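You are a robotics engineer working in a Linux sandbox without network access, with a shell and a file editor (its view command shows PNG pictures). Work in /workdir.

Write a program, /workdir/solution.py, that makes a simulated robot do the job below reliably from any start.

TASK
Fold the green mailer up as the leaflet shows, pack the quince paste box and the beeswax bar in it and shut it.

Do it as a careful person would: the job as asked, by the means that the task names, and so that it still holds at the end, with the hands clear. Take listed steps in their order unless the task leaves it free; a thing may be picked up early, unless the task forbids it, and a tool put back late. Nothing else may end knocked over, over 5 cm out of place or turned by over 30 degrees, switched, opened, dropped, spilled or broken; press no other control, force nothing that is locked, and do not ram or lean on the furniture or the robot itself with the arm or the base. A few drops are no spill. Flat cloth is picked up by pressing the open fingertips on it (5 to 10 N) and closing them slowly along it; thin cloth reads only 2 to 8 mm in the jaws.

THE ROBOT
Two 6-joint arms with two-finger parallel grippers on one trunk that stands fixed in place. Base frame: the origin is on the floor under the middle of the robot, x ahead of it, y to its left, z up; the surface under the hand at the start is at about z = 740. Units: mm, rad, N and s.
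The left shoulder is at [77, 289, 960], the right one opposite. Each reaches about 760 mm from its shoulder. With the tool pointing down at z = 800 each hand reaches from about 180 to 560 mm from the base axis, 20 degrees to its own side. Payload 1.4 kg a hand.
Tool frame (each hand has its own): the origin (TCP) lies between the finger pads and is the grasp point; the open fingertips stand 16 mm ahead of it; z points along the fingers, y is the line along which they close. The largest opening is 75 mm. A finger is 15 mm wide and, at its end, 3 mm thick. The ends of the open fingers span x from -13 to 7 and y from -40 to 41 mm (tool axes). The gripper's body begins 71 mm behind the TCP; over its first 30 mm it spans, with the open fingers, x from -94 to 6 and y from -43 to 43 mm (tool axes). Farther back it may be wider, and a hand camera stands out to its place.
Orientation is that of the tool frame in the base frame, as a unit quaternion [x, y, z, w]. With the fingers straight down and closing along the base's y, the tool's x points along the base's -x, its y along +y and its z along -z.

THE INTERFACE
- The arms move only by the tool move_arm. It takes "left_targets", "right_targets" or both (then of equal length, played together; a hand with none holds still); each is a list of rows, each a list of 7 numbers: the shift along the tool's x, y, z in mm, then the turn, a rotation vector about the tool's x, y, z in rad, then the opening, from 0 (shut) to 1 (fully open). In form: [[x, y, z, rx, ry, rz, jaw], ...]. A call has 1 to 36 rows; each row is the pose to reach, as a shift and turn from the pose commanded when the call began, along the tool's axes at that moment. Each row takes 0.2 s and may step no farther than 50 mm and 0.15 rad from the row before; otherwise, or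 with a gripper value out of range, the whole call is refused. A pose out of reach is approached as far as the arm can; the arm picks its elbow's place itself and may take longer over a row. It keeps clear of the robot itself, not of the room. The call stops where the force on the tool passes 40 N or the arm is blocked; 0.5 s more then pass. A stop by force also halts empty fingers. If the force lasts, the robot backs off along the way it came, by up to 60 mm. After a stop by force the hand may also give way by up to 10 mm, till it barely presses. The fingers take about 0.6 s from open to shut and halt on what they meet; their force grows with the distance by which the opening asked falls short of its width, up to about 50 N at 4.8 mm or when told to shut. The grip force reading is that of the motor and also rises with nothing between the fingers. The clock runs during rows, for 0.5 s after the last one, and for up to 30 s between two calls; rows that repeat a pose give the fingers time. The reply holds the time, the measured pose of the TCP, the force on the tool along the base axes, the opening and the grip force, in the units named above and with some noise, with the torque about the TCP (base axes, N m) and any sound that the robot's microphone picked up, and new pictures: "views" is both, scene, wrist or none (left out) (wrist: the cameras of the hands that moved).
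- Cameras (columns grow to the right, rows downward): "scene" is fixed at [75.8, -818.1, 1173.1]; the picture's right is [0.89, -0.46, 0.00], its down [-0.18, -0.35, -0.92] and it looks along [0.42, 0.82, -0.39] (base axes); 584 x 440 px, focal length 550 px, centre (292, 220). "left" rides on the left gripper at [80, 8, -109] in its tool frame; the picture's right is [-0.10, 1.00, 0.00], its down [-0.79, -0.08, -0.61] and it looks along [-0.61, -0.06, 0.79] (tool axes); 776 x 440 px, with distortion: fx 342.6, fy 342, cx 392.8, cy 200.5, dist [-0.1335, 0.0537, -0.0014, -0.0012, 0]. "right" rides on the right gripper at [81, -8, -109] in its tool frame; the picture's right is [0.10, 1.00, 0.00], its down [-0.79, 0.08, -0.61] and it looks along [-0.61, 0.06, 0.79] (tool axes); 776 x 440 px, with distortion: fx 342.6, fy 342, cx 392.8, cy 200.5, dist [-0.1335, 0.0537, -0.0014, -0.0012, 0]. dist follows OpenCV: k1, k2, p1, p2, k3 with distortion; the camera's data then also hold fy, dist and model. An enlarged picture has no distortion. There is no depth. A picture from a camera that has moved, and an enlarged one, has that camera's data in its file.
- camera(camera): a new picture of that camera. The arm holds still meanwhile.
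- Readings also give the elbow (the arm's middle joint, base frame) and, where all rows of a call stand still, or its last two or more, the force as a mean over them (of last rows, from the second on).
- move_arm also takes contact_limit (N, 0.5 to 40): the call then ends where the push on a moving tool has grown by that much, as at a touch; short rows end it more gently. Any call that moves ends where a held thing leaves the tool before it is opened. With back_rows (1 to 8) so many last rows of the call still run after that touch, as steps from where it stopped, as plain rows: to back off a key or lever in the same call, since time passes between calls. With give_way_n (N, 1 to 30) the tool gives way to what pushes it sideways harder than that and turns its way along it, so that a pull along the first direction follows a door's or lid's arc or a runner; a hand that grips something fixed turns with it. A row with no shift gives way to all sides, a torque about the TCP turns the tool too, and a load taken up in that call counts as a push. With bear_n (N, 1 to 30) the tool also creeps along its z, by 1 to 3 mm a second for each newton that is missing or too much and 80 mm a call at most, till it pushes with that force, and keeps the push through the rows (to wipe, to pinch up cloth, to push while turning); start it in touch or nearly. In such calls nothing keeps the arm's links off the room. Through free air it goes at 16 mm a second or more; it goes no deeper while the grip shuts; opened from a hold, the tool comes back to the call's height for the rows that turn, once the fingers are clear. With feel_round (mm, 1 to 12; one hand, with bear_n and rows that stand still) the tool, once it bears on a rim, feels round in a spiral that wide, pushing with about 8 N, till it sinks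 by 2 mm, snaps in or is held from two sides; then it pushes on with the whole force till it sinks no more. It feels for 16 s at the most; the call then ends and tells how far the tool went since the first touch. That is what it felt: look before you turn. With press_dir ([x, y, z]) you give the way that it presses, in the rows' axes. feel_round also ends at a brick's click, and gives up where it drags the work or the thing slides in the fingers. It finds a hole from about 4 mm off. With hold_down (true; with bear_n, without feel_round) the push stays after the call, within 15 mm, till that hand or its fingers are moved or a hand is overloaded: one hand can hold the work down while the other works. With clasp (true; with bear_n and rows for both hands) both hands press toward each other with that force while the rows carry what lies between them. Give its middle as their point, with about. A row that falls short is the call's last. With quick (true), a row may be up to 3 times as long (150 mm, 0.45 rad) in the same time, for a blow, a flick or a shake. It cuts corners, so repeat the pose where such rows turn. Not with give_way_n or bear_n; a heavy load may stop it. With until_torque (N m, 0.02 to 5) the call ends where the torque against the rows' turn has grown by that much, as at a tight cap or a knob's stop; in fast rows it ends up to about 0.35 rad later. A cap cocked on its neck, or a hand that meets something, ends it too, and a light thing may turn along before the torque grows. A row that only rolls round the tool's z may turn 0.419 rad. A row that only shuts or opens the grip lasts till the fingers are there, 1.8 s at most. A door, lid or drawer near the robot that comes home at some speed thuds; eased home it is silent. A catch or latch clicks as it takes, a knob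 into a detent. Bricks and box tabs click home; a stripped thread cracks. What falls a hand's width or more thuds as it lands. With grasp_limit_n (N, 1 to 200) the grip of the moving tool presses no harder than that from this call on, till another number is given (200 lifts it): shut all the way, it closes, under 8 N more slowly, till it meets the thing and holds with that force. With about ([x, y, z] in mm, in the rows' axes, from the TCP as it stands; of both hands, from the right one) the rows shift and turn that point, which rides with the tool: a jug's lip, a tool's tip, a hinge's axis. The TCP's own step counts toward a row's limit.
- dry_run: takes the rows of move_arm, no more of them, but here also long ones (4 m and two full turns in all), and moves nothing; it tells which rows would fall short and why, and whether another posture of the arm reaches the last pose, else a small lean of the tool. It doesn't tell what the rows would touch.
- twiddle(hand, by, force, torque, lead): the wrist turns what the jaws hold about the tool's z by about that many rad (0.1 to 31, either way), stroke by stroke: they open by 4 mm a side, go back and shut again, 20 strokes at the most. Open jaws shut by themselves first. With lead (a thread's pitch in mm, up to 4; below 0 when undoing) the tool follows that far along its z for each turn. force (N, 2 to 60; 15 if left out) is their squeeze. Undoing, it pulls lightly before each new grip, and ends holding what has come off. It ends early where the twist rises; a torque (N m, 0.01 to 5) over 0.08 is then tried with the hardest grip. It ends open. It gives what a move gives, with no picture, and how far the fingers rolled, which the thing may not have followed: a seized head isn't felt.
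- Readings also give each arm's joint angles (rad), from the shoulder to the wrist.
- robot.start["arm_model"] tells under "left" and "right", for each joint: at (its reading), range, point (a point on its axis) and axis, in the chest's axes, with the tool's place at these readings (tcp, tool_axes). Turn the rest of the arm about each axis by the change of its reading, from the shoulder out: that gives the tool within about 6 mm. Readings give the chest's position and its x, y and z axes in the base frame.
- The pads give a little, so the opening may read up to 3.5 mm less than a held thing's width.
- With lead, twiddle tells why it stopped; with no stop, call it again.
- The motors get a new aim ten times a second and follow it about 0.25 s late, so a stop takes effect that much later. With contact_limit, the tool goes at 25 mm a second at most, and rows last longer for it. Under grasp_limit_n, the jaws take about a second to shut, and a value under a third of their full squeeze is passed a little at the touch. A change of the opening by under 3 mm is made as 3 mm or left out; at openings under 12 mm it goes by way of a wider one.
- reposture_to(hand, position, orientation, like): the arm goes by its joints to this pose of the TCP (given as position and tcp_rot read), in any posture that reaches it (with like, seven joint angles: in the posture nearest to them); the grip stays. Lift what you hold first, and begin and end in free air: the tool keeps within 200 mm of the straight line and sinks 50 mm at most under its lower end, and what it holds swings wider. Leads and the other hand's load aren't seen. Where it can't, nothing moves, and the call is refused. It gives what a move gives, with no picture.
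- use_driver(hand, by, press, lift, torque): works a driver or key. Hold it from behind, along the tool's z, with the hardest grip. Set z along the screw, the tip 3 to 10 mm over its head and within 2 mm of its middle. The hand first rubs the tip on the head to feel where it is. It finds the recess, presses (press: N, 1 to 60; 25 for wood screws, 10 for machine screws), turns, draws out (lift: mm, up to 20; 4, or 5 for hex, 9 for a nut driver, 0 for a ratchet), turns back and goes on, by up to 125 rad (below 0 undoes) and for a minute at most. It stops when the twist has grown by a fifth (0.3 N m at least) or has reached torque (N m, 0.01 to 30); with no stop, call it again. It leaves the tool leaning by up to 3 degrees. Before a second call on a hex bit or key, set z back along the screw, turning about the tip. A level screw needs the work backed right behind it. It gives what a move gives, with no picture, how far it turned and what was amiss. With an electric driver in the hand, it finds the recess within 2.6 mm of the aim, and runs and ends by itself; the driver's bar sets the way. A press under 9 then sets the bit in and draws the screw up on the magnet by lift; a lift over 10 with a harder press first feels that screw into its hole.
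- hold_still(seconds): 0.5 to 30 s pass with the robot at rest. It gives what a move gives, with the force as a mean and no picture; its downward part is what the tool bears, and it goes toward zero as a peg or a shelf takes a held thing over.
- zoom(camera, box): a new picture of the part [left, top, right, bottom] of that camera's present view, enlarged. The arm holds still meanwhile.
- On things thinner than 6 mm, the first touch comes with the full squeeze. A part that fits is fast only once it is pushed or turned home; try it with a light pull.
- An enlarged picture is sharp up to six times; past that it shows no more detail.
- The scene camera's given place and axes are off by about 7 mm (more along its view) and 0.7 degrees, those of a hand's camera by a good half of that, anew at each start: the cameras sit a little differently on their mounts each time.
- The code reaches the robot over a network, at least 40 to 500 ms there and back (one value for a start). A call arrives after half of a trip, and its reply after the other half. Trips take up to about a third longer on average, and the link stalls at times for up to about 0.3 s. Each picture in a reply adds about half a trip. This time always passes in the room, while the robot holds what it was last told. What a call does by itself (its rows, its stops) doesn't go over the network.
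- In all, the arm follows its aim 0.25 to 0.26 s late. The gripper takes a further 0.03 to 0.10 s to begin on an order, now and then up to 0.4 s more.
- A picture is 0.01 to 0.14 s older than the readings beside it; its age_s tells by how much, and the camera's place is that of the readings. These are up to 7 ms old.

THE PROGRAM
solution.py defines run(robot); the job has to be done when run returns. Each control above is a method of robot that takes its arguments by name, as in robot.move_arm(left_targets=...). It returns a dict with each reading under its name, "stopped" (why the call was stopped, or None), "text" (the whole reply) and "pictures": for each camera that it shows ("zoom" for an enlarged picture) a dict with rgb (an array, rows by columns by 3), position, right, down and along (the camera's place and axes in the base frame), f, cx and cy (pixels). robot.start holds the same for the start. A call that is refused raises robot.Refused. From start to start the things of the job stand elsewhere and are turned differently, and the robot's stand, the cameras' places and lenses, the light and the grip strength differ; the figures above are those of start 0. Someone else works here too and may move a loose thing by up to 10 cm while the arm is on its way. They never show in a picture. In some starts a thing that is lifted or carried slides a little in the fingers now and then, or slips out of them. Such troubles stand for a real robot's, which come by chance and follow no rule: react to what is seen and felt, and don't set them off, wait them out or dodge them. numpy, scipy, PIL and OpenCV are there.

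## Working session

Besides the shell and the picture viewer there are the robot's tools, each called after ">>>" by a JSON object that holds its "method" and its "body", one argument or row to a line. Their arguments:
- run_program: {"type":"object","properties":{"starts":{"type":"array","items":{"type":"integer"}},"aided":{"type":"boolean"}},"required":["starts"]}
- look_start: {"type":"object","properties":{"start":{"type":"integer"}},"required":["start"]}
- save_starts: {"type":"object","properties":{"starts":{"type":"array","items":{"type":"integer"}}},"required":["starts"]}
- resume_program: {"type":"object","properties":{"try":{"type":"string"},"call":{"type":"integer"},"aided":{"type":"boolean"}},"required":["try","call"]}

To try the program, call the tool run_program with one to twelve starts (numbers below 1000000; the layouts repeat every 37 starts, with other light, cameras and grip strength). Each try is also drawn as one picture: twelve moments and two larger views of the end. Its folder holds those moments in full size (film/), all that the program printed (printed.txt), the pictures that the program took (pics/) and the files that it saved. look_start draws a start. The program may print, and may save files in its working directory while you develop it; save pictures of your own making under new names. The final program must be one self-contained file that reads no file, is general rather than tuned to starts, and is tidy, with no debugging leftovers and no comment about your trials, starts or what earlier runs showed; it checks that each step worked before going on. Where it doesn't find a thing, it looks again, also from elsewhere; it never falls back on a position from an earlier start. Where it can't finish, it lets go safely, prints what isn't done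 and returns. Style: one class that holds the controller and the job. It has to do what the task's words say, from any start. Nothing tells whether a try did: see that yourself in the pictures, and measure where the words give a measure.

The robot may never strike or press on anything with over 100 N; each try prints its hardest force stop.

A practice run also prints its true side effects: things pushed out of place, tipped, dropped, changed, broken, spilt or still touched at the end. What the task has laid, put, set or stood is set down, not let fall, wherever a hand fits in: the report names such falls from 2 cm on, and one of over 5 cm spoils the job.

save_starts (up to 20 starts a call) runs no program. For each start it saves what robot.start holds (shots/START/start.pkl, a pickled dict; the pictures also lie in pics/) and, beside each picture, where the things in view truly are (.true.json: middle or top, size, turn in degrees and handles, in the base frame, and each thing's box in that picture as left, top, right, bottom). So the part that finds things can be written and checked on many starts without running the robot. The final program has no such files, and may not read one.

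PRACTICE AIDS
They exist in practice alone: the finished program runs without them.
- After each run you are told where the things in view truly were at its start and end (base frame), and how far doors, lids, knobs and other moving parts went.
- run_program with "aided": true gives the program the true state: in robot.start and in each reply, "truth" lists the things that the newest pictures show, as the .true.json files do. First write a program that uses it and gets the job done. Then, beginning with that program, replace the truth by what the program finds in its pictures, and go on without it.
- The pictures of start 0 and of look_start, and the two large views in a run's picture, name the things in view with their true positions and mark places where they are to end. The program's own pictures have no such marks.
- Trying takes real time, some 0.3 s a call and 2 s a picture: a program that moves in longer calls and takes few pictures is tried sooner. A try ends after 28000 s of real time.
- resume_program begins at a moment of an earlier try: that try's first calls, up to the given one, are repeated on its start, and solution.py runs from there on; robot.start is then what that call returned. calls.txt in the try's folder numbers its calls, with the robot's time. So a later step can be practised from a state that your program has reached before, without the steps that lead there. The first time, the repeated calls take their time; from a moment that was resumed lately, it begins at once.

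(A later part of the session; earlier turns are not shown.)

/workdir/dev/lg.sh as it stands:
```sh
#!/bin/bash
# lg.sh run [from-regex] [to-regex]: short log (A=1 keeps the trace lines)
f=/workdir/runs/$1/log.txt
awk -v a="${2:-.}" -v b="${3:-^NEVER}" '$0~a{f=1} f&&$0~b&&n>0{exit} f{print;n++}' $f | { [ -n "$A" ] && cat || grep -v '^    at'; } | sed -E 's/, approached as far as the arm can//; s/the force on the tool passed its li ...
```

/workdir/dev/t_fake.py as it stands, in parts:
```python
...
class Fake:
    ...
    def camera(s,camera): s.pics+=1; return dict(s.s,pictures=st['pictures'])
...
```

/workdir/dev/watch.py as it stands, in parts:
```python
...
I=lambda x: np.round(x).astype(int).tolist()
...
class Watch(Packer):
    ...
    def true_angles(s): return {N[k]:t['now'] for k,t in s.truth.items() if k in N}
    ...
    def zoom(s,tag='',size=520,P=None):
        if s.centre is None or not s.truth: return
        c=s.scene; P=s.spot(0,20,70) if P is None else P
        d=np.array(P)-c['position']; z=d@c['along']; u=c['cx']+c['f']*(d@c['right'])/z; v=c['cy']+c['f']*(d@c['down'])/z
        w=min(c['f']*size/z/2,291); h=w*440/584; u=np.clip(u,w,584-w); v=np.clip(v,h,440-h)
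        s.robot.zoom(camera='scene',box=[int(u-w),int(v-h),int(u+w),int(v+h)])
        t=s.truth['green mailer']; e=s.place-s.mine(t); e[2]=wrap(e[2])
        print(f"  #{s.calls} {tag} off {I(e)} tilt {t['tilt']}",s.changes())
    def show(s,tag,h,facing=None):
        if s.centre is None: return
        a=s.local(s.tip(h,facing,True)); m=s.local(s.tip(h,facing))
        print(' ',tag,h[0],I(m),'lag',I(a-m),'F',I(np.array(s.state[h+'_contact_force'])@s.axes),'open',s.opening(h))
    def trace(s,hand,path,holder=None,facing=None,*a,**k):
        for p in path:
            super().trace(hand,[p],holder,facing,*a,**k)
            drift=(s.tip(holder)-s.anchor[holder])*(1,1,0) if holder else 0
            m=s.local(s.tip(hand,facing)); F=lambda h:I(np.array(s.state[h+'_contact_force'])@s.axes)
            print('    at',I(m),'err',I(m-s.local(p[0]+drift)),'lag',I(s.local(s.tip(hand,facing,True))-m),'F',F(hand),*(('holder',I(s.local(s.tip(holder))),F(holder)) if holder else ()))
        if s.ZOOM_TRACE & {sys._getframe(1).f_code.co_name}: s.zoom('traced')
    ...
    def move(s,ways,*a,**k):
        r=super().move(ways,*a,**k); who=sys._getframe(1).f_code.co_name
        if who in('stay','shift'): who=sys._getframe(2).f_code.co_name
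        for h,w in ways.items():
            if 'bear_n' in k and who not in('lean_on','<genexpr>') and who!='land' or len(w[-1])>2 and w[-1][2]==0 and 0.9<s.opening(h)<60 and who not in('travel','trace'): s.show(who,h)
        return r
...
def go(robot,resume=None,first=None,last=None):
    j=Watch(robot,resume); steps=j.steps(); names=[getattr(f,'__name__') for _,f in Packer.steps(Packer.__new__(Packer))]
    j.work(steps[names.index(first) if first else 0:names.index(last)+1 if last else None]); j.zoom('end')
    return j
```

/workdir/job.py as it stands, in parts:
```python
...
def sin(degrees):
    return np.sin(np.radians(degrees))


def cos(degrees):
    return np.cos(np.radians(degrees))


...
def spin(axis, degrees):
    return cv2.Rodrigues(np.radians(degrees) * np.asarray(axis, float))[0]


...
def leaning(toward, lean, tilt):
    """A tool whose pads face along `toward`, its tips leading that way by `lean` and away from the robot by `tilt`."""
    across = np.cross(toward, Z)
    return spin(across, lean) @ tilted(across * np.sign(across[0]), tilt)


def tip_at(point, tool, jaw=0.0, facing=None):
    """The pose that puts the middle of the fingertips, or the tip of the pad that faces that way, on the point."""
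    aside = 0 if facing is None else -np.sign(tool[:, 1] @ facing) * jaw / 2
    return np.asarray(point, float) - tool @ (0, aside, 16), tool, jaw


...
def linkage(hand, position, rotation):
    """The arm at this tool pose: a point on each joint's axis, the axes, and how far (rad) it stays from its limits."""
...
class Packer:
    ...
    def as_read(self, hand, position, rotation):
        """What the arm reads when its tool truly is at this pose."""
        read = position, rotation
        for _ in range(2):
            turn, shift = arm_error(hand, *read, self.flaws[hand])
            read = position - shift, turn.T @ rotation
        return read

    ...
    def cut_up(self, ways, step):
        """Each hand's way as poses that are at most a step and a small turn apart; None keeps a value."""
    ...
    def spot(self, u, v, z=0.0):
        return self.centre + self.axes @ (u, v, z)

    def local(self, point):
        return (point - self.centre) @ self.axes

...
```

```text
truly, at the end (base frame, mm): green mailer middle [411.0, 5.0, 741.0], turned -87.0 degrees; green mailer left wall top middle [407.0, 100.0, 806.0], turned to 91.6 degrees (shut 90.0, open 0.0); green mailer left outer wall middle [406.0, 103.0, 774.0], turned to 89.6 degrees (shut 90.0, open 0.0); green mailer left inner wall middle [407.0, 96.0, 774.0], turned to 87.8 degrees (shut 90.0, open 0.0); green mailer left lid wing middle [408.0, 90.0, 780.0], turned to 94.3 degrees (shut 90.0, open 0.0); green mailer right wall top middle [416.0, -90.0, 806.0], turned to 93.6 degrees (shut 90.0, open 0.0); green mailer right outer wall middle [416.0, -94.0, 774.0], turned to 89.6 degrees (shut 90.0, open 0.0); green mailer right inner wall middle [416.0, -86.0, 774.0], turned to 85.7 degrees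 (shut 90.0, open 0.0); green mailer right lid wing middle [416.0, -79.0, 780.0], turned to 96.1 degrees (shut 90.0, open 0.0); green mailer lid middle [412.0, 5.0, 804.0], turned to 91.2 degrees (shut 90.0, open 0.0); green mailer front wall middle [352.0, 2.0, 774.0], turned to 89.3 degrees (shut 90.0, open 0.0); green mailer tuck flap middle [355.0, 2.0, 773.0], turned to 88.4 degrees (shut 90.0, open 0.0); green mailer back wall middle [470.0, 8.0, 774.0], turned to 91.1 degrees (shut 90.0, open 0.0)
truly, parts that move: green mailer left front ear turns from 90 (shut) to 0 (open) degrees: -0 at the start, -36.6 to 156.2 on the way, 89.5 at the end; green mailer left outer wall turns from 90 (shut) to 0 (open) degrees: -0 at the start, -0.1 to 90.5 on the way, 89.6 at the end; green mailer left wall top turns from 90 (shut) to 0 (open) degrees: 0 at the start, 0 to 96.2 on the way, 91.6 at the end; green mailer front wall turns from 90 (shut) to 0 (open) degrees: 0 at the start, 0 to 150.4 on the way, 89.3 at the end; green mailer left inner wall turns from 90 (shut) to 0 (open) degrees: 0 at the start, 0 to 113.2 on the way, 87.8 at the end; green mailer left back ear turns from 90 (shut) to 0 (open) degrees: 0 at the start, -24.8 to 158 on the way, 89.5 at the end; green mailer back wall turns from 90 (shut) to 0 (open) degrees: -0 at the start, -0 to 146.6 on the way, 91.1 at the end; green mailer right front ear turns from 90 (shut) to 0 (open) degrees: -0 at the start, -36.6 to 159.9 on the way, 89.5 at the end
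The mailer is folded, packed and shut.
```

View /workdir/runs/076_start30/film.png

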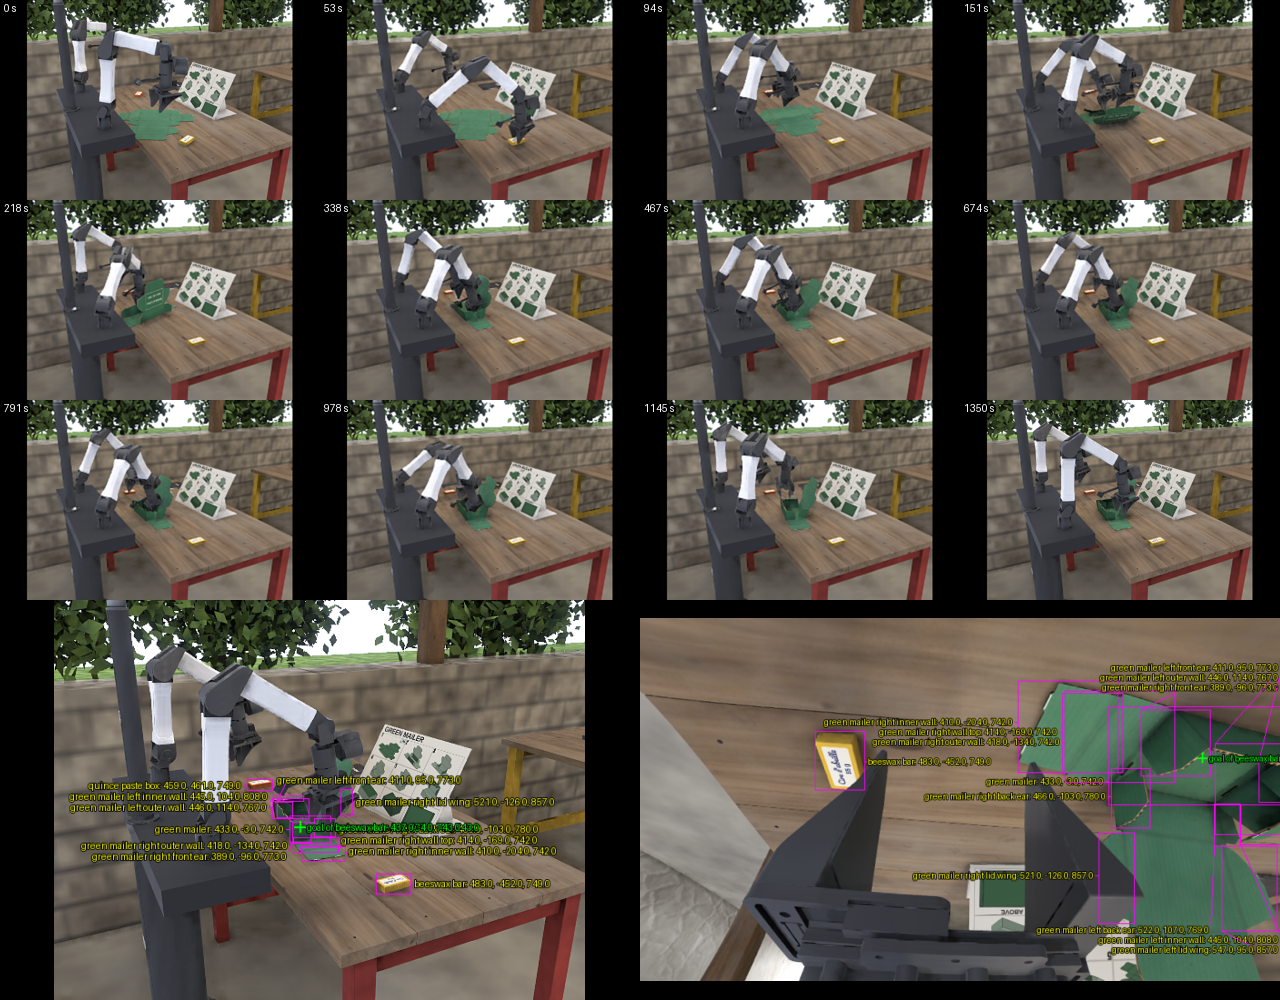

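```bash
cd /workdir; cat dev/replay.py; ls runs/076_start30 | head; ls runs/076_start30/pics | wc -l; head -c 1500 runs/076_start30/calls.txt; ls shots
```

```text
"""Rebuild views of a plain run from its pics folder."""
import sys,json,glob,pickle,os,numpy as np,cv2
sys.path.insert(0,'/workdir')
import job
from job import *
from PIL import Image
np.set_printoptions(precision=1,suppress=True,linewidth=170)
def load(p):
    d=json.load(open(p[:-4]+'.json')); d['rgb']=np.array(Image.open(p).convert('RGB'))
    if 'dist' in d: d['dist']=np.array(d['dist'])
    return sight(d)
class Rep:
    def __init__(s,run,start):
        s.dir=f'/workdir/runs/{run}/pics'; st=pickle.load(open(f'/workdir/shots/{start}/start.pkl','rb'))
        class R: pass
        R.start=st; s.j=Packer(R); s.rel={}
        for h in HANDS:
            v=sight(st['pictures'][h]); p,r=s.j.reading(h); s.rel[h]=((v['position']-p)@r, r.T@v['axes'])
        s.files=sorted(f for f in glob.glob(s.dir+'/*.png') if not os.path.basename(f).startswith('000'))
        f=f'/workdir/runs/{run}/cal.pkl'
        if os.path.exists(f): s.j.flaws,s.j.mount,pl=pickle.load(open(f,'rb')); s.j.put(pl)
        else:
            sh=[]
            for a,b in zip(s.files[0:8:2],s.files[1:8:2]): sh+=s.snaps([a,b],75)
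            print('calib',s.j.fit_arms(sh)); pickle.dump((s.j.flaws,s.j.mount,s.j.place),open(f,'wb'))
    def snaps(s,files,jaws):
        vs=[]
        for f in files:
            if not isinstance(f,str): f=glob.glob(f'{s.dir}/{f:03d}_*.png')[0]
            h='left' if 'left' in os.path.basename(f) else 'right'; v=load(f); r=v['axes']@s.rel[h][1].T
            vs.append(dict(v,hand=h,tool=(v['position']-r@s.rel[h][0],r)))
        jaws=[jaws]*len(vs) if np.isscalar(jaws) else jaws
        for v in vs: v['grippers']=[(w['hand'],w['tool'],j) for w,j in zip(vs,jaws)]
        return vs
    def views(s,files,jaws): return [s.j.true_view(s.j.masked(v)) for v in s.snaps(files,jaws)]
def overlay(views,fits,out='/workdir/pics/m.png'):
    ims=[]
    for v in views:
        im=v['rgb'].copy(); im[np.isnan(v['green'])]//=2
        for (pl,an),c in zip(fits,((255,255,0),(255,0,255),(0,255,255))):
            for x,y in project(v,carried(folded(pl,an),PANEL,BORDER+Z*1.5)):
                if np.isfinite(x): cv2.circle(im,(int(x),int(y)),1,c,-1)
        ims.append(im)
    Image.fromarray(np.hstack(ims)).save(out)
BOX={'front':90,'back':90,'lid':-4,'tuck':0,**{(k,s):a for s in(1,-1) for k,a in(('front ear',88),('back ear',88),('outer',90),('rim',93),('inner',86))}}
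calls.txt
film
film.png
pics
printed.txt
solution.py
212
1 3.1 s move_arm
2 4.0 s move_arm
3 4.1 s camera
4 4.3 s camera
5 7.0 s move_arm
6 7.8 s move_arm
7 7.9 s camera
8 8.1 s camera
9 10.9 s move_arm
10 11.8 s move_arm
11 11.9 s camera
12 12.1 s camera
13 14.7 s move_arm
14 15.5 s move_arm
15 15.7 s camera
16 15.9 s camera
17 23.9 s move_arm
18 24.0 s camera
19 25.3 s move_arm
20 26.4 s move_arm
21 29.0 s move_arm
22 29.8 s move_arm
23 31.9 s move_arm
24 35.0 s move_arm
25 36.3 s move_arm
26 37.6 s move_arm
27 41.7 s move_arm
28 41.8 s camera
29 43.1 s move_arm
30 44.2 s move_arm
31 47.2 s move_arm
32 48.0 s move_arm
33 49.5 s move_arm
34 52.5 s move_arm
35 53.9 s move_arm
36 55.1 s move_arm
37 58.7 s move_arm
38 59.5 s move_arm
39 59.7 s camera
40 59.9 s camera
41 63.5 s move_arm
42 64.4 s move_arm
43 66.0 s move_arm
44 68.5 s move_arm
45 69.8 s move_arm
46 72.5 s move_arm
47 73.3 s move_arm
48 73.5 s camera
49 73.7 s camera
50 76.4 s move_arm
51 77.2 s move_arm
52 77.3 s camera
53 77.5 s camera
54 80.0 s move_arm
55 80.9 s move_arm
56 81.0 s camera
57 81.2 s camera
58 84.0 s move_arm
59 84.8 s move_arm
60 85.0 s camera
61 85.2 s camera
62 87.7 s move_arm
63 88.5 s move_arm
64 88.7 s camera
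65 88.9 s camera
66 93.7 s move_arm
67 93.8 s camera
68 94.0 s camera
69 96.3 s move_arm
70 97.1 s move_arm
71 98.8 s move_arm
72 100.0 s move_arm
73 101.3 s move_arm
74 102.5 s move_arm
75 104.3 s move_arm
76 105.2 s move_arm
77 106.8 s move_arm
78 110.7 s move_arm
79 112.9 s move_arm
80 114.4 s move_arm
81 114.5 s camera
82 116.5 s move_ar0
1
10
11
12
13
14
15
16
17
18
19
2
3
37
38
39
4
40
41
42
43
44
45
46
47
48
49
5
50
51
52
53
54
55
56
6
7
74
75
76
77
78
79
8
80
81
82
83
84
85
86
87
88
89
9
90
91
92
93
```

```bash
cd /workdir; grep camera runs/076_start30/calls.txt | awk '{printf "%s:%s ", $1, $2}'; echo; ls runs/076_start30/pics | grep png | tr '\n' ' '; cat dev/mont.py
```

```text
3:4.1 4:4.3 7:7.9 8:8.1 11:11.9 12:12.1 15:15.7 16:15.9 18:24.0 28:41.8 39:59.7 40:59.9 48:73.5 49:73.7 52:77.3 53:77.5 56:81.0 57:81.2 60:85.0 61:85.2 64:88.7 65:88.9 67:93.8 68:94.0 81:114.5 98:134.9 106:152.7 131:198.2 132:198.4 134:201.3 135:201.5 138:210.8 139:211.1 153:230.6 154:230.8 156:234.1 157:234.4 185:274.8 188:279.8 189:280.0 217:321.0 220:325.3 221:325.5 242:359.9 250:372.7 258:385.7 265:399.5 298:446.2 327:489.9 352:528.1 354:530.7 383:572.2 387:578.4 388:578.6 390:582.4 391:582.6 430:636.5 455:674.4 477:708.6 499:741.8 503:747.6 504:747.8 506:751.8 507:752.0 510:756.5 511:756.7 514:763.7 515:763.9 529:783.0 530:783.2 532:786.5 533:786.8 572:842.3 598:881.3 620:915.0 642:948.5 646:954.2 647:954.5 649:959.1 650:959.4 689:1013.9 711:1047.7 733:1084.8 755:1118.4 759:1124.1 760:1124.3 762:1129.1 763:1129.3 766:1133.6 767:1133.9 770:1140.9 771:1141.2 773:1145.0 788:1164.4 789:1164.7 791:1168.3 792:1168.5 831:1223.5 859:1265.2 881:1298.3 903:1335.3 907:1340.9 908:1341.1 
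000_left.png 000_right.png 000_scene.png 003_left.png 004_right.png 008_left.png 009_right.png 012_left.png 013_right.png 017_left.png 018_right.png 021_left.png 034_right.png 048_left.png 049_right.png 059_left.png 060_right.png 064_left.png 065_right.png 068_left.png 069_right.png 073_left.png 074_right.png 077_left.png 078_right.png 081_left.png 082_right.png 098_left.png 118_right.png 128_right.png 157_right.png 158_left.png 160_left.png 161_right.png 165_right.png 166_left.png 182_left.png 183_right.png 185_right.png 186_left.png 217_right.png 220_left.png 221_right.png 252_left.png 255_left.png 256_right.png 279_left.png 287_left.png 296_left.png 304_left.png 339_left.png 369_left.png 396_left.png 398_left.png 428_left.png 433_left.png 434_right.png 436_left.png 437_right.png 477_left.png 504_left.png 526_left.png 549_left.png 553_left.png 554_right.png 557_left.png 558_right.png 561_left.png 562_right.png 565_right.png 566_left.png 580_left.png 581_right.png 583_left.png 584_right.png 625_left.png 652_left.png 674_left.png 697_left.png 701_left.png 702_right.png 704_left.png 705_right.png 745_left.png 768_left.png 791_left.png 813_left.png 817_left.png 818_right.png 820_left.png 821_right.png 824_left.png 825_right.png 828_right.png 829_left.png 832_right.png 847_left.png 848_right.png 850_left.png 851_right.png 891_left.png 919_left.png 942_left.png 964_left.png 969_left.png 970_right.png import sys,glob
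from PIL import Image,ImageDraw
# mont.py out cols scale files...
out,cols,sc=sys.argv[1],int(sys.argv[2]),float(sys.argv[3]); fs=sys.argv[4:]
ims=[Image.open(f).convert('RGB') for f in fs]
w=int(max(i.width for i in ims)*sc);h=int(max(i.height for i in ims)*sc)
W=Image.new('RGB',(w*cols,h*((len(ims)+cols-1)//cols)))
for k,(i,f) in enumerate(zip(ims,fs)):
    i=i.resize((int(i.width*sc),int(i.height*sc)),Image.LANCZOS); ImageDraw.Draw(i).text((3,3),f.split('/')[-1][:-4],fill=(255,255,0))
    W.paste(i,((k%cols)*w,(k//cols)*h))
W.save(out)
```

```bash
cd /workdir; p=runs/076_start30/pics; python3 dev/mont.py pics/m.png 2 0.9 $p/220_left.png $p/221_right.png $p/252_left.png $p/255_left.png $p/279_left.png $p/287_left.png $p/296_left.png $p/304_left.png
```

```text
(no output)
```

View /workdir/pics/m.png

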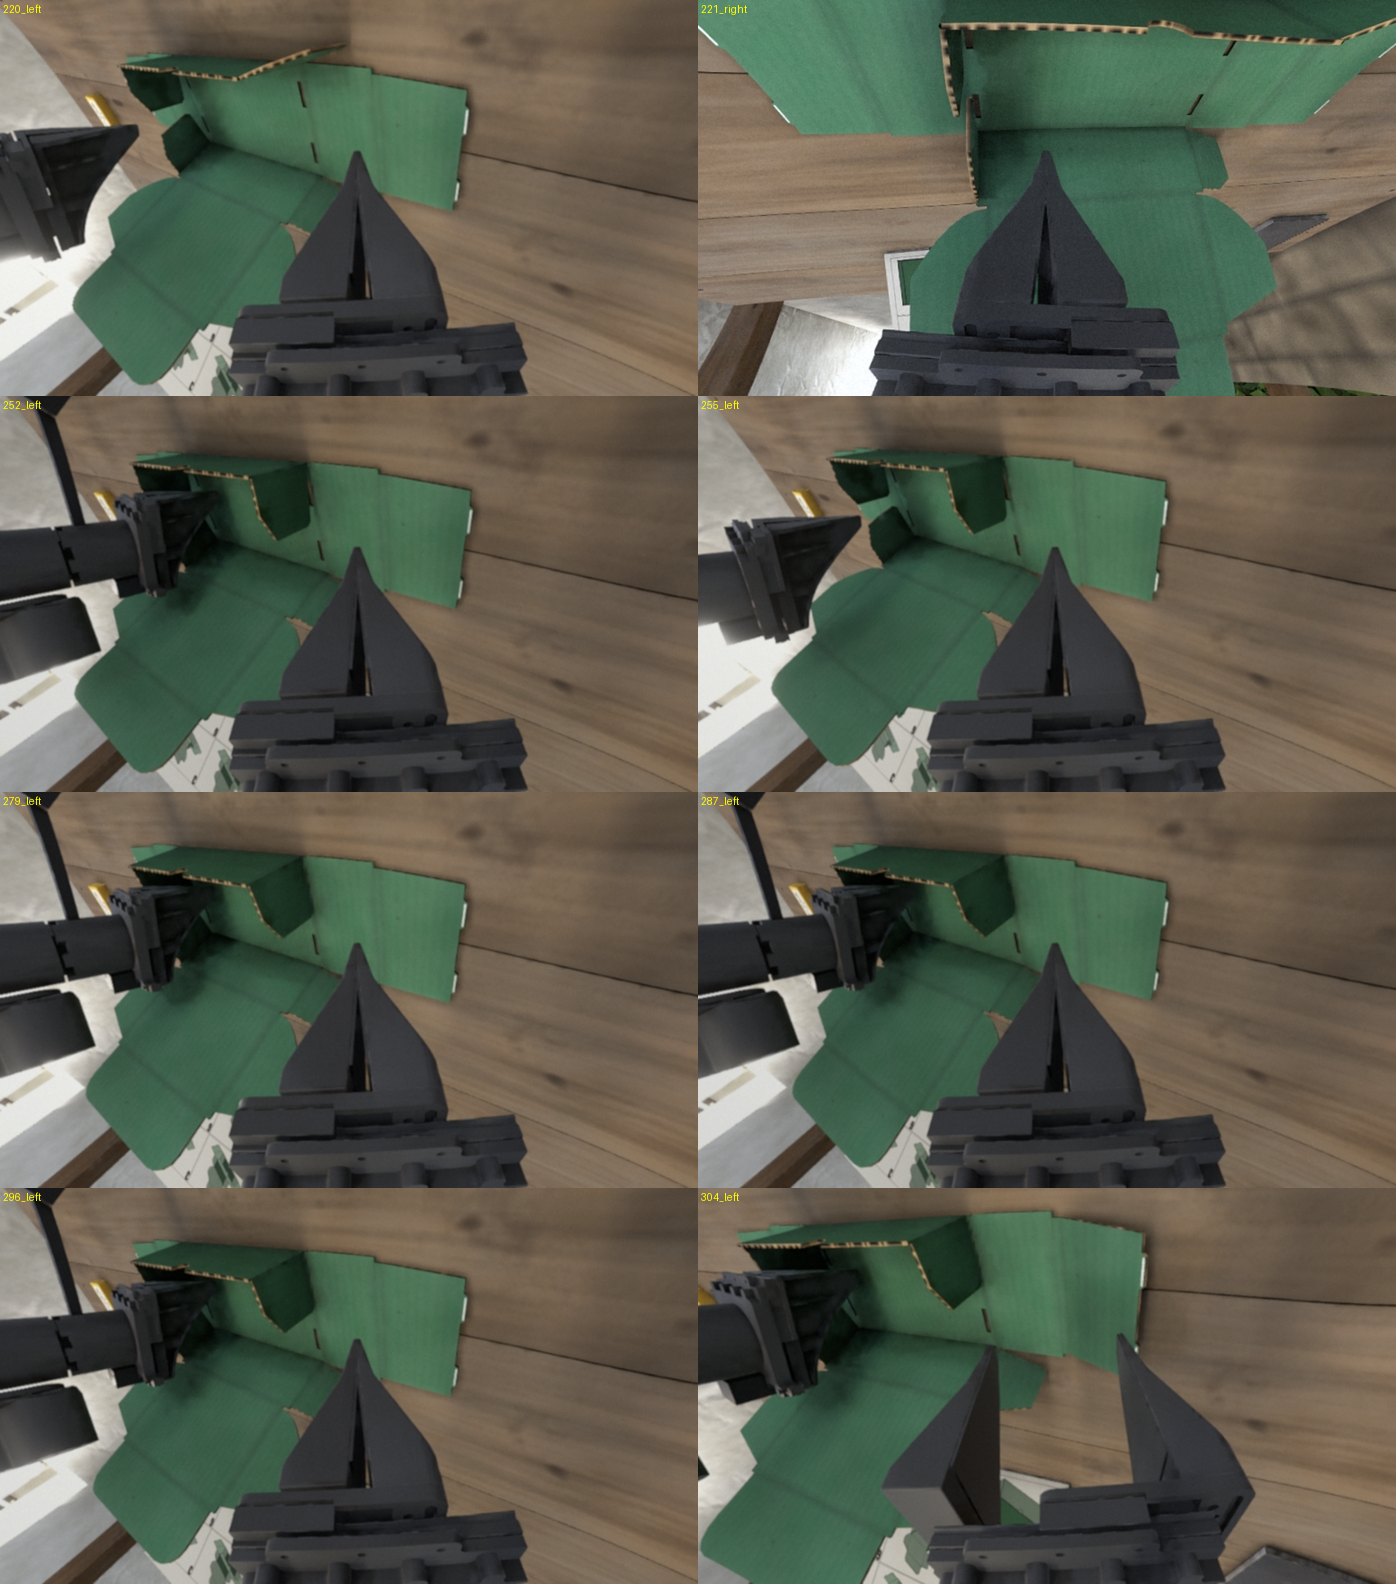

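```bash
cd /workdir; cat > solution.py <<'EOF'
import sys
sys.path.insert(0,'/workdir/dev')
from watch import *
def run(robot):
    go(robot,last='fold_ears')
EOF
```

```text
(no output)
```

>>> {"method": "save_starts", "body": {
  "starts": [30]
}}

```text
shots/30: start.pkl, pics/000_scene.true.json, pics/000_right.true.json, pics/000_left.true.json
```

>>> {"method": "run_program", "body": {
  "starts": [30,67],
  "aided": true
}}

```text
start 30: the program ran to its end; ended at 330 s after 225 calls; force stops 1, the hardest at 40 N; side effects: none; picture: runs/078_start30/film.png
truly, at the start (base frame, mm): green mailer middle [435.0, -60.0, 741.0], turned 150.0 degrees; quince paste box middle [500.0, 375.0, 749.0], turned 54.0 degrees; green mailer inside top [433.0, -63.0, 743.0], turned 150.0 degrees; beeswax bar middle [447.0, -418.0, 749.0], turned -154.0 degrees; green mailer tuck flap middle [303.0, -292.0, 741.0], turned to -0.0 degrees (shut 90.0, open 0.0); green mailer lid middle [345.0, -217.0, 741.0], turned to -0.0 degrees (shut 90.0, open 0.0); green mailer left lid wing middle [442.0, -273.0, 741.0], turned to 0.0 degrees (shut 90.0, open 0.0); green mailer right lid wing middle [249.0, -163.0, 741.0], turned to 0.0 degrees (shut 90.0, open 0.0)
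truly, at the end (base frame, mm): green mailer middle [419.0, -4.0, 741.0], turned -91.0 degrees; quince paste box middle [460.0, 462.0, 749.0], turned 2.0 degrees; green mailer inside top [423.0, -4.0, 743.0], turned -91.0 degrees; beeswax bar middle [483.0, -452.0, 749.0], turned -179.0 degrees; green mailer right inner wall middle [416.0, -206.0, 742.0], turned to -0.1 degrees (shut 90.0, open 0.0); green mailer left inner wall middle [423.0, 198.0, 742.0], turned to -0.0 degrees (shut 90.0, open 0.0); green mailer right wall top middle [416.0, -171.0, 742.0], turned to -0.1 degrees (shut 90.0, open 0.0); green mailer left wall top middle [422.0, 163.0, 742.0], turned to -0.0 degrees (shut 90.0, open 0.0); green mailer right outer wall middle [417.0, -135.0, 742.0], turned to 0.1 degrees (shut 90.0, open 0.0); green mailer right front ear middle [379.0, -99.0, 777.0], turned to 87.9 degrees (shut 90.0, open 0.0); green mailer right lid wing middle [501.0, -117.0, 862.0], turned to 0.3 degrees (shut 90.0, open 0.0); green mailer left front ear middle [382.0, 91.0, 777.0], turned to 90.3 degrees (shut 90.0, open 0.0); green mailer left outer wall middle [421.0, 127.0, 742.0], turned to 0.3 degrees (shut 90.0, open 0.0); green mailer right back ear middle [457.0, -100.0, 777.0], turned to 88.7 degrees (shut 90.0, open 0.0); green mailer left lid wing middle [505.0, 105.0, 862.0], turned to 0.1 degrees (shut 90.0, open 0.0); green mailer left back ear middle [495.0, 114.0, 770.0], turned to -20.9 degrees (shut 90.0, open 0.0)
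truly, parts that move: green mailer tuck flap turns from 90 (shut) to 0 (open) degrees: -0 at the start, -0.6 to 8.1 on the way, -0.5 at the end; green mailer lid turns from 90 (shut) to 0 (open) degrees: -0 at the start, -34 to 67.6 on the way, -1.6 at the end; green mailer left lid wing turns from 90 (shut) to 0 (open) degrees: 0 at the start, 0 to 0.1 on the way, 0.1 at the end; green mailer right lid wing turns from 90 (shut) to 0 (open) degrees: 0 at the start, 0 to 0.4 on the way, 0.3 at the end; green mailer back wall turns from 90 (shut) to 0 (open) degrees: -0 at the start, -0.1 to 151.2 on the way, 79.3 at the end; green mailer right front ear turns from 90 (shut) to 0 (open) degrees: -0 at the start, -33.1 to 155.5 on the way, 87.9 at the end; green mailer right back ear turns from 90 (shut) to 0 (open) degrees: 0 at the start, -41 to 158.2 on the way, 88.7 at the end; green mailer right inner wall turns from 90 (shut) to 0 (open) degrees: -0 at the start, -0.1 to -0 on the way, -0.1 at the end

start 67: the program ran to its end; ended at 318 s after 206 calls; force stops 0; side effects: none; picture: runs/078_start67/film.png
truly, at the start (base frame, mm): green mailer middle [435.0, -60.0, 741.0], turned 150.0 degrees; quince paste box middle [500.0, 375.0, 749.0], turned 54.0 degrees; green mailer inside top [433.0, -63.0, 743.0], turned 150.0 degrees; beeswax bar middle [447.0, -418.0, 749.0], turned -154.0 degrees; green mailer right lid wing middle [249.0, -163.0, 741.0], turned to 0.0 degrees (shut 90.0, open 0.0); green mailer right back ear middle [285.0, -78.0, 741.0], turned to 0.0 degrees (shut 90.0, open 0.0); green mailer lid middle [345.0, -217.0, 741.0], turned to -0.0 degrees (shut 90.0, open 0.0); green mailer back wall middle [390.0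, -139.0, 741.0], turned to -0.0 degrees (shut 90.0, open 0.0); green mailer tuck flap middle [303.0, -292.0, 741.0], turned to -0.0 degrees (shut 90.0, open 0.0); green mailer right outer wall middle [321.0, 5.0, 741.0], turned to -0.0 degrees (shut 90.0, open 0.0); green mailer right wall top middle [290.0, 23.0, 741.0], turned to -0.0 degrees (shut 90.0, open 0.0); green mailer left lid wing middle [442.0, -273.0, 741.0], turned to 0.0 degrees (shut 90.0, open 0.0); green mailer right inner wall middle [259.0, 40.0, 741.0], turned to -0.0 degrees (shut 90.0, open 0.0); green mailer left back ear middle [496.0, -198.0, 741.0], turned to 0.0 degrees (shut 90.0, open 0.0); green mailer right front ear middle [374.0, 79.0, 741.0], turned to -0.0 degrees (shut 90.0, open 0.0); green mailer front wall middle [480.0, 20.0, 741.0], turned to 0.0 degrees (shut 90.0, open 0.0)
truly, at the end (base frame, mm): green mailer middle [420.0, -9.0, 741.0], turned -90.0 degrees; quince paste box middle [464.0, 461.0, 749.0], turned 1.0 degrees; green mailer inside top [424.0, -9.0, 743.0], turned -90.0 degrees; beeswax bar middle [484.0, -452.0, 749.0], turned -178.0 degrees; green mailer right inner wall middle [418.0, -211.0, 742.0], turned to -0.1 degrees (shut 90.0, open 0.0); green mailer right wall top middle [419.0, -176.0, 742.0], turned to -0.1 degrees (shut 90.0, open 0.0); green mailer left inner wall middle [421.0, 193.0, 742.0], turned to -0.1 degrees (shut 90.0, open 0.0); green mailer right front ear middle [380.0, -105.0, 777.0], turned to 86.7 degrees (shut 90.0, open 0.0); green mailer right outer wall middle [419.0, -140.0, 742.0], turned to 0.2 degrees (shut 90.0, open 0.0); green mailer left wall top middle [421.0, 158.0, 742.0], turned to -0.0 degrees (shut 90.0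, open 0.0); green mailer right lid wing middle [507.0, -121.0, 861.0], turned to 0.3 degrees (shut 90.0, open 0.0); green mailer right back ear middle [459.0, -104.0, 778.0], turned to 90.0 degrees (shut 90.0, open 0.0); green mailer left front ear middle [382.0, 87.0, 777.0], turned to 87.2 degrees (shut 90.0, open 0.0); green mailer left outer wall middle [421.0, 122.0, 742.0], turned to 0.1 degrees (shut 90.0, open 0.0); green mailer left lid wing middle [509.0, 101.0, 861.0], turned to 0.1 degrees (shut 90.0, open 0.0); green mailer left back ear middle [461.0, 87.0, 778.0], turned to 86.6 degrees (shut 90.0, open 0.0)
truly, parts that move: green mailer right lid wing turns from 90 (shut) to 0 (open) degrees: 0 at the start, 0 to 0.4 on the way, 0.3 at the end; green mailer right back ear turns from 90 (shut) to 0 (open) degrees: 0 at the start, -30.6 to 159.8 on the way, 90 at the end; green mailer lid turns from 90 (shut) to 0 (open) degrees: -0 at the start, -29.7 to 65.2 on the way, -1.4 at the end; green mailer back wall turns from 90 (shut) to 0 (open) degrees: -0 at the start, -0.1 to 148.7 on the way, 76.9 at the end; green mailer tuck flap turns from 90 (shut) to 0 (open) degrees: -0 at the start, -0.1 to 7.4 on the way, -0.1 at the end; green mailer right outer wall turns from 90 (shut) to 0 (open) degrees: -0 at the start, -0 to 0.6 on the way, 0.2 at the end; green mailer right wall top turns from 90 (shut) to 0 (open) degrees: -0 at the start, -0.1 to -0 on the way, -0.1 at the end; green mailer left lid wing turns from 90 (shut) to 0 (open) degrees: 0 at the start, 0 to 0.2 on the way, 0.1 at the end
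```

```bash
cd /workdir; for r in 078_start30 078_start67; do echo "##### $r"; grep -E "^calib|^gauge" -A2 runs/$r/log.txt | head -12; A=1 W=170 dev/lg.sh $r '==== fold_ears' 'zzzz' | cut -c1-170; done
```

```text
##### 078_start30
calib [0.64, 0.83] {'left': array([-1.5, -4.4, -2.9,  0.1,  0. ,  0.2]), 'right': array([ 2.4, -3.4,  0. ,  0. ,  0.1,  0.1])} {'left': array([-0.8,  0.1, -2.4, -2.3, -0.1,  2.7,  0.3, -0.7, -3.2, -1.4,  0.9]), 'right': array([-0.8,  1.4, -0.7, -0.4,  0.7, -1.1,  0.4, -1.4,  2.2,  1.8,  3.8])} [441.9 -65.2 149.2]
gauge (np.float64(-0.7819681206343603), array([ 7.8,  0.7, -1. ]))
==== park quince paste box call 16 t 15.6 04:25:01
    at [160, -412, 38] err [1, 0, 1] lag [-1, 0, -1] F [1, 0, 2]
--
calib [0.78, 0.73] {'left': array([-1.5, -4.2, -2.7,  0.1,  0. ,  0.2]), 'right': array([ 2.4, -3.4,  0.1,  0. ,  0.1,  0.1])} {'left': array([-0.9,  0.5, -1.9, -2.6,  0.1,  2.4,  0.2, -1. , -3.2,  0.6,  0.9]), 'right': array([-0.4,  0.9, -1. ,  0.1,  0.7, -0.9,  0.2, -0.9,  2.2, -0.1,  2.5])} [ 406.6    2.9 -179.7]
gauge (np.float64(-0.6942109885282264), array([ 6.5,  0.8, -2. ]))
==== fold_front  call 65 t 85.0 04:26:13
  look03 l+r [0.69, 0.69] [408, 2, -180] err [2, -1, 0] front=-0(0) | 
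==== fold_ears  call 159 t233
==== steady 1 24 call 159 t233
  look11 r+l [0.86] [426,-8,-92] err [1,0,0] front=89(89) back=86(86) lid=-2(-2) | 
  lean l [-53,-14,3] lag [1,1,-6] F [-3,-3,24] open 0.0
==== fold_ear 1 1 right left call 168 t246
    at [133,77,24] err [0,3,2] lag [3,-1,4] F [0,6,-2] holder [-53,-14,3] [-4,-5,24]
    at [131,51,26] err [2,3,4] lag [1,-3,0] F [-1,5,-3] holder [-52,-15,3] [-4,-6,26]
    at [116,30,21] err [3,1,-1] lag [-1,-4,1] F [0,2,0] holder [-52,-15,3] [-4,-4,25]
    at [93,20,21] err [0,-5,-1] lag [-2,1,2] F [1,2,0] holder [-52,-15,3] [-4,-5,23]
    at [73,31,23] err [-2,-1,1] lag [0,1,2] F [2,-2,1] holder [-52,-14,3] [-3,-4,23]
    at [66,41,24] err [0,1,2] lag [0,1,0] F [2,-4,2] holder [-52,-15,3] [-4,-5,24]
    at [63,46,22] err [0,0,0] lag [0,1,0] F [2,-3,2] holder [-52,-15,3] [-3,-6,24]
==== fold_ear 1 -1 right left call 178 t261
    at [136,-74,22] err [2,1,0] lag [1,0,0] F [0,-1,0] holder [-51,-15,3] [-3,-4,23]
    at [134,-50,20] err [3,-1,-2] lag [-2,2,2] F [1,-4,0] holder [-51,-15,3] [-3,-3,24]
    at [114,-30,23] err [-1,0,1] lag [-2,2,1] F [1,-3,1] holder [-51,-15,3] [-3,-3,24]
    at [93,-25,22] err [0,0,0] lag [-2,2,1] F [0,0,0] holder [-51,-15,3] [-3,-3,23]
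    at [76,-29,22] err [0,3,0] lag [-2,0,1] F [1,-3,3] holder [-51,-15,3] [-3,-5,25]
    at [64,-38,22] err [-3,2,0] lag [1,-3,1] F [1,-2,1] holder [-51,-14,3] [-4,-5,24]
    at [66,-42,21] err [0,0,-1] lag [1,-3,2] F [0,-1,0] holder [-51,-14,3] [-4,-3,23]
  look12 r [0.85] [428,-12,-92] err [2,-2,0] front=79(79) back=79(77) lid=-4(-2) Rbe=89(89) Rfe=88(88) | back=77 Rfe=88 Rbe=89 front=79
==== steady -1 24 call 191 t281
  look13 l+r [0.72] [427,-8,-92] err [1,0,0] front=77(79) back=78(77) lid=-3(-2) | 
  lean r [54,-16,2] lag [-3,4,-6] F [5,-7,25] open 0.0
==== fold_ear -1 1 left right call 200 t293
  !! 201 295.0 ["left hand out of reach: row 6 (row 6: the arm can't take that pose from this posture; short by 5.0 mm and 0.0 rad)"]
    at [-135,81,28] err [-2,6,6] lag [2,-6,-6] F [-1,-5,2] holder [54,-16,2] [4,-4,23]
    at [-125,45,18] err [5,-4,-4] lag [-2,-2,-2] F [-1,4,-3] holder [54,-17,2] [4,-6,24]
    at [-114,29,20] err [-1,-1,-2] lag [-1,-2,-1] F [-1,3,-2] holder [54,-17,2] [4,-4,24]
    at [-93,25,22] err [0,0,0] lag [-1,-2,-1] F [1,2,-3] holder [54,-17,2] [4,-5,23]
    at [-75,30,23] err [0,-1,1] lag [-1,-2,-2] F [0,1,-2] holder [54,-17,2] [3,-5,24]
    at [-66,41,24] err [0,1,2] lag [-2,-3,-5] F [-2,-2,2] holder [53,-17,2] [5,-5,23]
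    at [-63,46,22] err [0,0,0] lag [-2,-3,-4] F [-2,-3,2] holder [53,-17,2] [5,-4,24]
==== fold_ear -1 -1 left right call 210 t307
    at [-133,-73,21] err [0,2,-1] lag [-2,-1,-1] F [-1,-4,2] holder [53,-17,2] [4,-4,24]
    at [-134,-50,20] err [-5,-1,-2] lag [3,0,0] F [0,-6,2] holder [53,-17,2] [3,-3,24]
    at [-114,-29,21] err [-1,1,-1] lag [4,-1,1] F [-2,-4,1] holder [53,-17,2] [3,-4,24]
    at [-92,-25,23] err [0,0,1] lag [4,-2,1] F [-2,-2,1] holder [53,-17,2] [4,-3,26]
    at [-74,-29,23] err [2,3,1] lag [2,-5,0] F [-1,-3,1] holder [53,-17,2] [5,-5,26]
    at [-64,-38,22] err [3,2,0] lag [0,-7,-1] F [-2,0,0] holder [53,-17,2] [4,-4,25]
    at [-64,-43,20] err [1,0,-2] lag [-1,-8,1] F [0,0,-1] holder [53,-17,2] [5,-5,25]
  look14 l [0.81] [430,-6,-92] err [3,3,0] front=79(79) back=80(79) lid=-2(-2) Lbe=88(-21) Lfe=91(90) | back=79 Lfe=90
The mailer is folded,packed and shut.
  #225 end off [4,3,0] 
##### 078_start67
calib [0.72, 0.83] {'left': array([-0.1,  0.9,  5.1,  0. ,  0. ,  0. ]), 'right': array([ 0.4,  5.1,  4.8, -0.1,  0. , -0.1])} {'left': array([-0.9,  0.2, -2.7, -1.8,  0.2,  2.5,  0.4, -0.6, -2.7, -0.1, -0.9]), 'right': array([-0.5,  1.2, -0.9, -0. ,  0.7, -0.9,  0. , -0.9,  2. ,  0.5,  5.1])} [441.5 -65.7 149.2]
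gauge (np.float64(-0.804713556818001), array([ 7.4,  0.4, -1. ]))
==== park quince paste box call 16 t 16.0 04:25:01
    at [157, -411, 37] err [-1, 1, 0] lag [1, -1, 0] F [3, 2, 2]
==== fold_ears  call 140 t219
==== steady 1 24 call 140 t219
  look11 r+l [0.78] [429,-16,-92] err [2,-2,0] front=89(89) back=84(84) lid=-1(-1) | 
  lean l [-53,-14,3] lag [2,1,-6] F [-5,-6,23] open 0.0
==== fold_ear 1 1 right left call 149 t232
    at [132,76,22] err [-1,1,0] lag [0,0,2] F [0,4,-1] holder [-53,-14,3] [-5,-5,23]
    at [130,51,23] err [1,2,1] lag [-1,-2,2] F [2,4,-2] holder [-53,-14,3] [-5,-6,23]
    at [114,31,22] err [0,2,0] lag [-2,-4,2] F [2,3,-2] holder [-53,-14,3] [-4,-5,24]
    at [93,21,21] err [0,-4,-1] lag [-2,-1,3] F [1,2,1] holder [-53,-14,3] [-3,-5,23]
    at [76,27,22] err [1,-4,0] lag [-3,2,3] F [1,-1,-1] holder [-53,-14,3] [-4,-5,23]
    at [64,41,24] err [-2,1,2] lag [-1,1,1] F [2,-3,3] holder [-53,-14,3] [-3,-5,24]
    at [61,47,22] err [-2,1,0] lag [0,1,1] F [2,-3,3] holder [-52,-14,3] [-5,-6,24]
==== fold_ear 1 -1 right left call 159 t248
    at [135,-74,22] err [1,1,0] lag [2,0,1] F [0,-2,0] holder [-52,-14,3] [-5,-6,24]
    at [134,-51,21] err [4,-2,-1] lag [-1,3,3] F [0,-1,0] holder [-52,-14,3] [-4,-6,24]
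    at [115,-29,23] err [1,1,1] lag [-2,2,2] F [2,-4,2] holder [-52,-14,3] [-4,-5,24]
    at [92,-24,22] err [-1,1,0] lag [-1,1,2] F [3,-3,2] holder [-52,-14,3] [-4,-6,23]
    at [76,-28,22] err [0,4,0] lag [-2,-2,2] F [3,-3,1] holder [-52,-14,3] [-4,-5,24]
    at [66,-38,23] err [-1,3,1] lag [-1,-5,1] F [1,1,1] holder [-52,-14,3] [-4,-5,24]
    at [63,-43,21] err [-2,-2,-1] lag [1,-4,2] F [0,4,-3] holder [-52,-14,3] [-5,-5,23]
  look12 r [0.85] [430,-17,-92] err [2,-2,0] front=79(80) back=76(72) lid=-5(-1) Rbe=90(90) Rfe=88(87) | Rbe=90 back=72 Lbe=-14 Rfe=87 front=80
==== steady -1 24 call 172 t267
  look13 l+r [0.52,0.52] [431,-14,-92] err [4,1,0] front=80(80) back=74(72) lid=-1(-1) | 
  lean r [51,-13,1] lag [1,1,-6] F [5,-6,23] open 0.0
==== fold_ear -1 1 left right call 181 t280
  !! 182 282.2 ["left hand out of reach: row 6 (row 6: the arm can't take that pose from this posture; short by 3.0 mm and 0.0 rad)"]
    at [-133,85,27] err [0,10,5] lag [0,-10,-5] F [0,-5,3] holder [51,-13,1] [5,-6,24]
    at [-130,48,16] err [-1,-1,-6] lag [1,-10,1] F [-1,5,-3] holder [51,-13,1] [5,-5,25]
    at [-114,26,21] err [-1,-4,-1] lag [2,-8,1] F [-2,4,-3] holder [51,-13,1] [4,-5,25]
    at [-91,21,21] err [1,-4,-1] lag [0,-4,3] F [-1,2,-2] holder [50,-13,1] [5,-5,24]
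    at [-75,30,23] err [0,-1,1] lag [1,-3,2] F [-1,0,-4] holder [50,-13,1] [4,-5,24]
    at [-63,40,25] err [3,0,3] lag [-2,-4,-1] F [-2,-2,2] holder [50,-13,1] [5,-5,25]
    at [-63,46,22] err [-1,0,0] lag [-1,-4,-1] F [-1,-4,2] holder [50,-13,1] [5,-5,24]
==== fold_ear -1 -1 left right call 191 t295
    at [-134,-73,22] err [0,1,0] lag [0,-5,1] F [-1,-3,0] holder [50,-13,1] [4,-5,24]
    at [-133,-50,21] err [-3,-2,-1] lag [3,-4,2] F [-2,-4,1] holder [50,-13,1] [5,-6,24]
    at [-114,-30,22] err [0,0,0] lag [3,-4,3] F [-1,0,0] holder [50,-13,1] [4,-4,24]
    at [-92,-25,23] err [1,-1,1] lag [3,-4,2] F [-2,-3,2] holder [50,-13,1] [4,-4,24]
    at [-75,-29,23] err [0,2,1] lag [3,-6,2] F [-2,-3,1] holder [50,-13,1] [5,-5,23]
    at [-65,-38,23] err [1,2,1] lag [2,-9,0] F [0,1,0] holder [50,-13,1] [3,-5,25]
    at [-64,-41,23] err [2,1,1] lag [0,-10,0] F [0,1,2] holder [50,-13,1] [5,-4,24]
  look14 l [0.87] [433,-11,-91] err [6,3,0] front=79(79) back=78(77) lid=-1(-1) Lbe=88(87) Lfe=90(87) | back=77 Lbe=87 Lfe=87
The mailer is folded,packed and shut.
  #206 end off [6,3,0] 
```

```bash
cd /workdir; cat > solution.py <<'EOF'
import sys
sys.path.insert(0,'/workdir/dev')
from watch import *
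def run(robot):
    j=Watch(robot,('078_start30',200)); s=-1; end=1; hand,holder='left','right'
    print(j.angles, j.true_angles())
    inward=-s*j.U; path=[]
    for a in (-58,-20,20):
        swing=np.interp(a,(-20,60,135),(0,-40,-68)); tool=leaning(inward,np.interp(a,(30,100),(50,44)),0)
        r=np.interp(a,(-55,0),(48,36))
        path.append((j.spot(s*(95+r*cos(a)),end*(61-r*sin(a)),22),spin(Z,s*swing)@tool,0))
    around=[tip_at(j.spot(190*s,v,z),path[0][1]) for v,z in ((0,55),(108*end,40))]
    poses=j.cut_up({hand:around+[tip_at(*path[0])]},40)[hand]
    for p in poses:
        print(I(j.local(p[0]+p[1][:,2]*16)),round(linkage(hand,*j.as_read(hand,*p[:2]))[2],3))
    for p in poses[3:]:
        j.move({hand:[p]}); j.show('p',hand); print(j.state['left_joint angles'] if 'left_joint angles' in j.state else [k for k in j.state])
        j.robot.camera(camera='left'); j.zoom('x',300,j.spot(-130,80,30))
    j.trace(hand,path[1:2],holder,limit=22); j.robot.camera(camera='left'); j.zoom('x',300,j.spot(-130,80,30))
EOF
```

```text
(no output)
```

>>> {"method": "resume_program", "body": {
  "try": "078_start30",
  "call": 200,
  "aided": true
}}

```text
start 30: the program ran to its end; ended at 303 s after 19 calls; force stops 1, the hardest at 40 N; side effects: farm box is still touched; farm box left back ear is still touched; picture: runs/079_start30/film.png
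truly, at the start (base frame, mm): green mailer middle [435.0, -60.0, 741.0], turned 150.0 degrees; quince paste box middle [500.0, 375.0, 749.0], turned 54.0 degrees; green mailer inside top [433.0, -63.0, 743.0], turned 150.0 degrees; beeswax bar middle [447.0, -418.0, 749.0], turned -154.0 degrees; green mailer tuck flap middle [303.0, -292.0, 741.0], turned to -0.0 degrees (shut 90.0, open 0.0); green mailer lid middle [345.0, -217.0, 741.0], turned to -0.0 degrees (shut 90.0, open 0.0); green mailer left lid wing middle [442.0, -273.0, 741.0], turned to 0.0 degrees (shut 90.0, open 0.0); green mailer right lid wing middle [249.0, -163.0, 741.0], turned to 0.0 degrees (shut 90.0, open 0.0)
truly, at the end (base frame, mm): green mailer middle [419.0, -4.0, 741.0], turned -91.0 degrees; quince paste box middle [460.0, 462.0, 749.0], turned 2.0 degrees; green mailer inside top [423.0, -4.0, 743.0], turned -91.0 degrees; beeswax bar middle [483.0, -452.0, 749.0], turned -179.0 degrees; green mailer left back ear middle [484.0, 116.0, 772.0], turned to 0.3 degrees (shut 90.0, open 0.0); green mailer right front ear middle [379.0, -99.0, 777.0], turned to 88.0 degrees (shut 90.0, open 0.0); green mailer right back ear middle [454.0, -100.0, 776.0], turned to 88.7 degrees (shut 90.0, open 0.0); green mailer front wall middle [354.0, -3.0, 773.0], turned to 79.1 degrees (shut 90.0, open 0.0); green mailer left outer wall middle [421.0, 127.0, 742.0], turned to 0.4 degrees (shut 90.0, open 0.0); green mailer right outer wall middle [417.0, -135.0, 742.0], turned to 0.1 degrees (shut 90.0, open 0.0); green mailer left wall top middle [421.0, 163.0, 742.0], turned to -0.0 degrees (shut 90.0, open 0.0); green mailer left inner wall middle [422.0, 198.0, 742.0], turned to -0.0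 degrees (shut 90.0, open 0.0); green mailer back wall middle [482.0, -5.0, 774.0], turned to 82.6 degrees (shut 90.0, open 0.0); green mailer left lid wing middle [497.0, 106.0, 863.0], turned to 0.1 degrees (shut 90.0, open 0.0); green mailer right wall top middle [417.0, -171.0, 742.0], turned to -0.1 degrees (shut 90.0, open 0.0); green mailer left front ear middle [349.0, 117.0, 771.0], turned to -15.5 degrees (shut 90.0, open 0.0)
truly, parts that move: green mailer tuck flap turns from 90 (shut) to 0 (open) degrees: -0 at the start, -0.6 to 8.1 on the way, -0.5 at the end; green mailer lid turns from 90 (shut) to 0 (open) degrees: -0 at the start, -34 to 67.6 on the way, -1.6 at the end; green mailer left lid wing turns from 90 (shut) to 0 (open) degrees: 0 at the start, 0 to 0.1 on the way, 0.1 at the end; green mailer right lid wing turns from 90 (shut) to 0 (open) degrees: 0 at the start, 0 to 0.4 on the way, 0.3 at the end; green mailer back wall turns from 90 (shut) to 0 (open) degrees: -0 at the start, -0.1 to 151.2 on the way, 82.6 at the end; green mailer right front ear turns from 90 (shut) to 0 (open) degrees: -0 at the start, -33.1 to 155.5 on the way, 88 at the end; green mailer right back ear turns from 90 (shut) to 0 (open) degrees: 0 at the start, -41 to 158.2 on the way, 88.7 at the end; green mailer right inner wall turns from 90 (shut) to 0 (open) degrees: -0 at the start, -0 to -0 on the way, -0 at the end
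```

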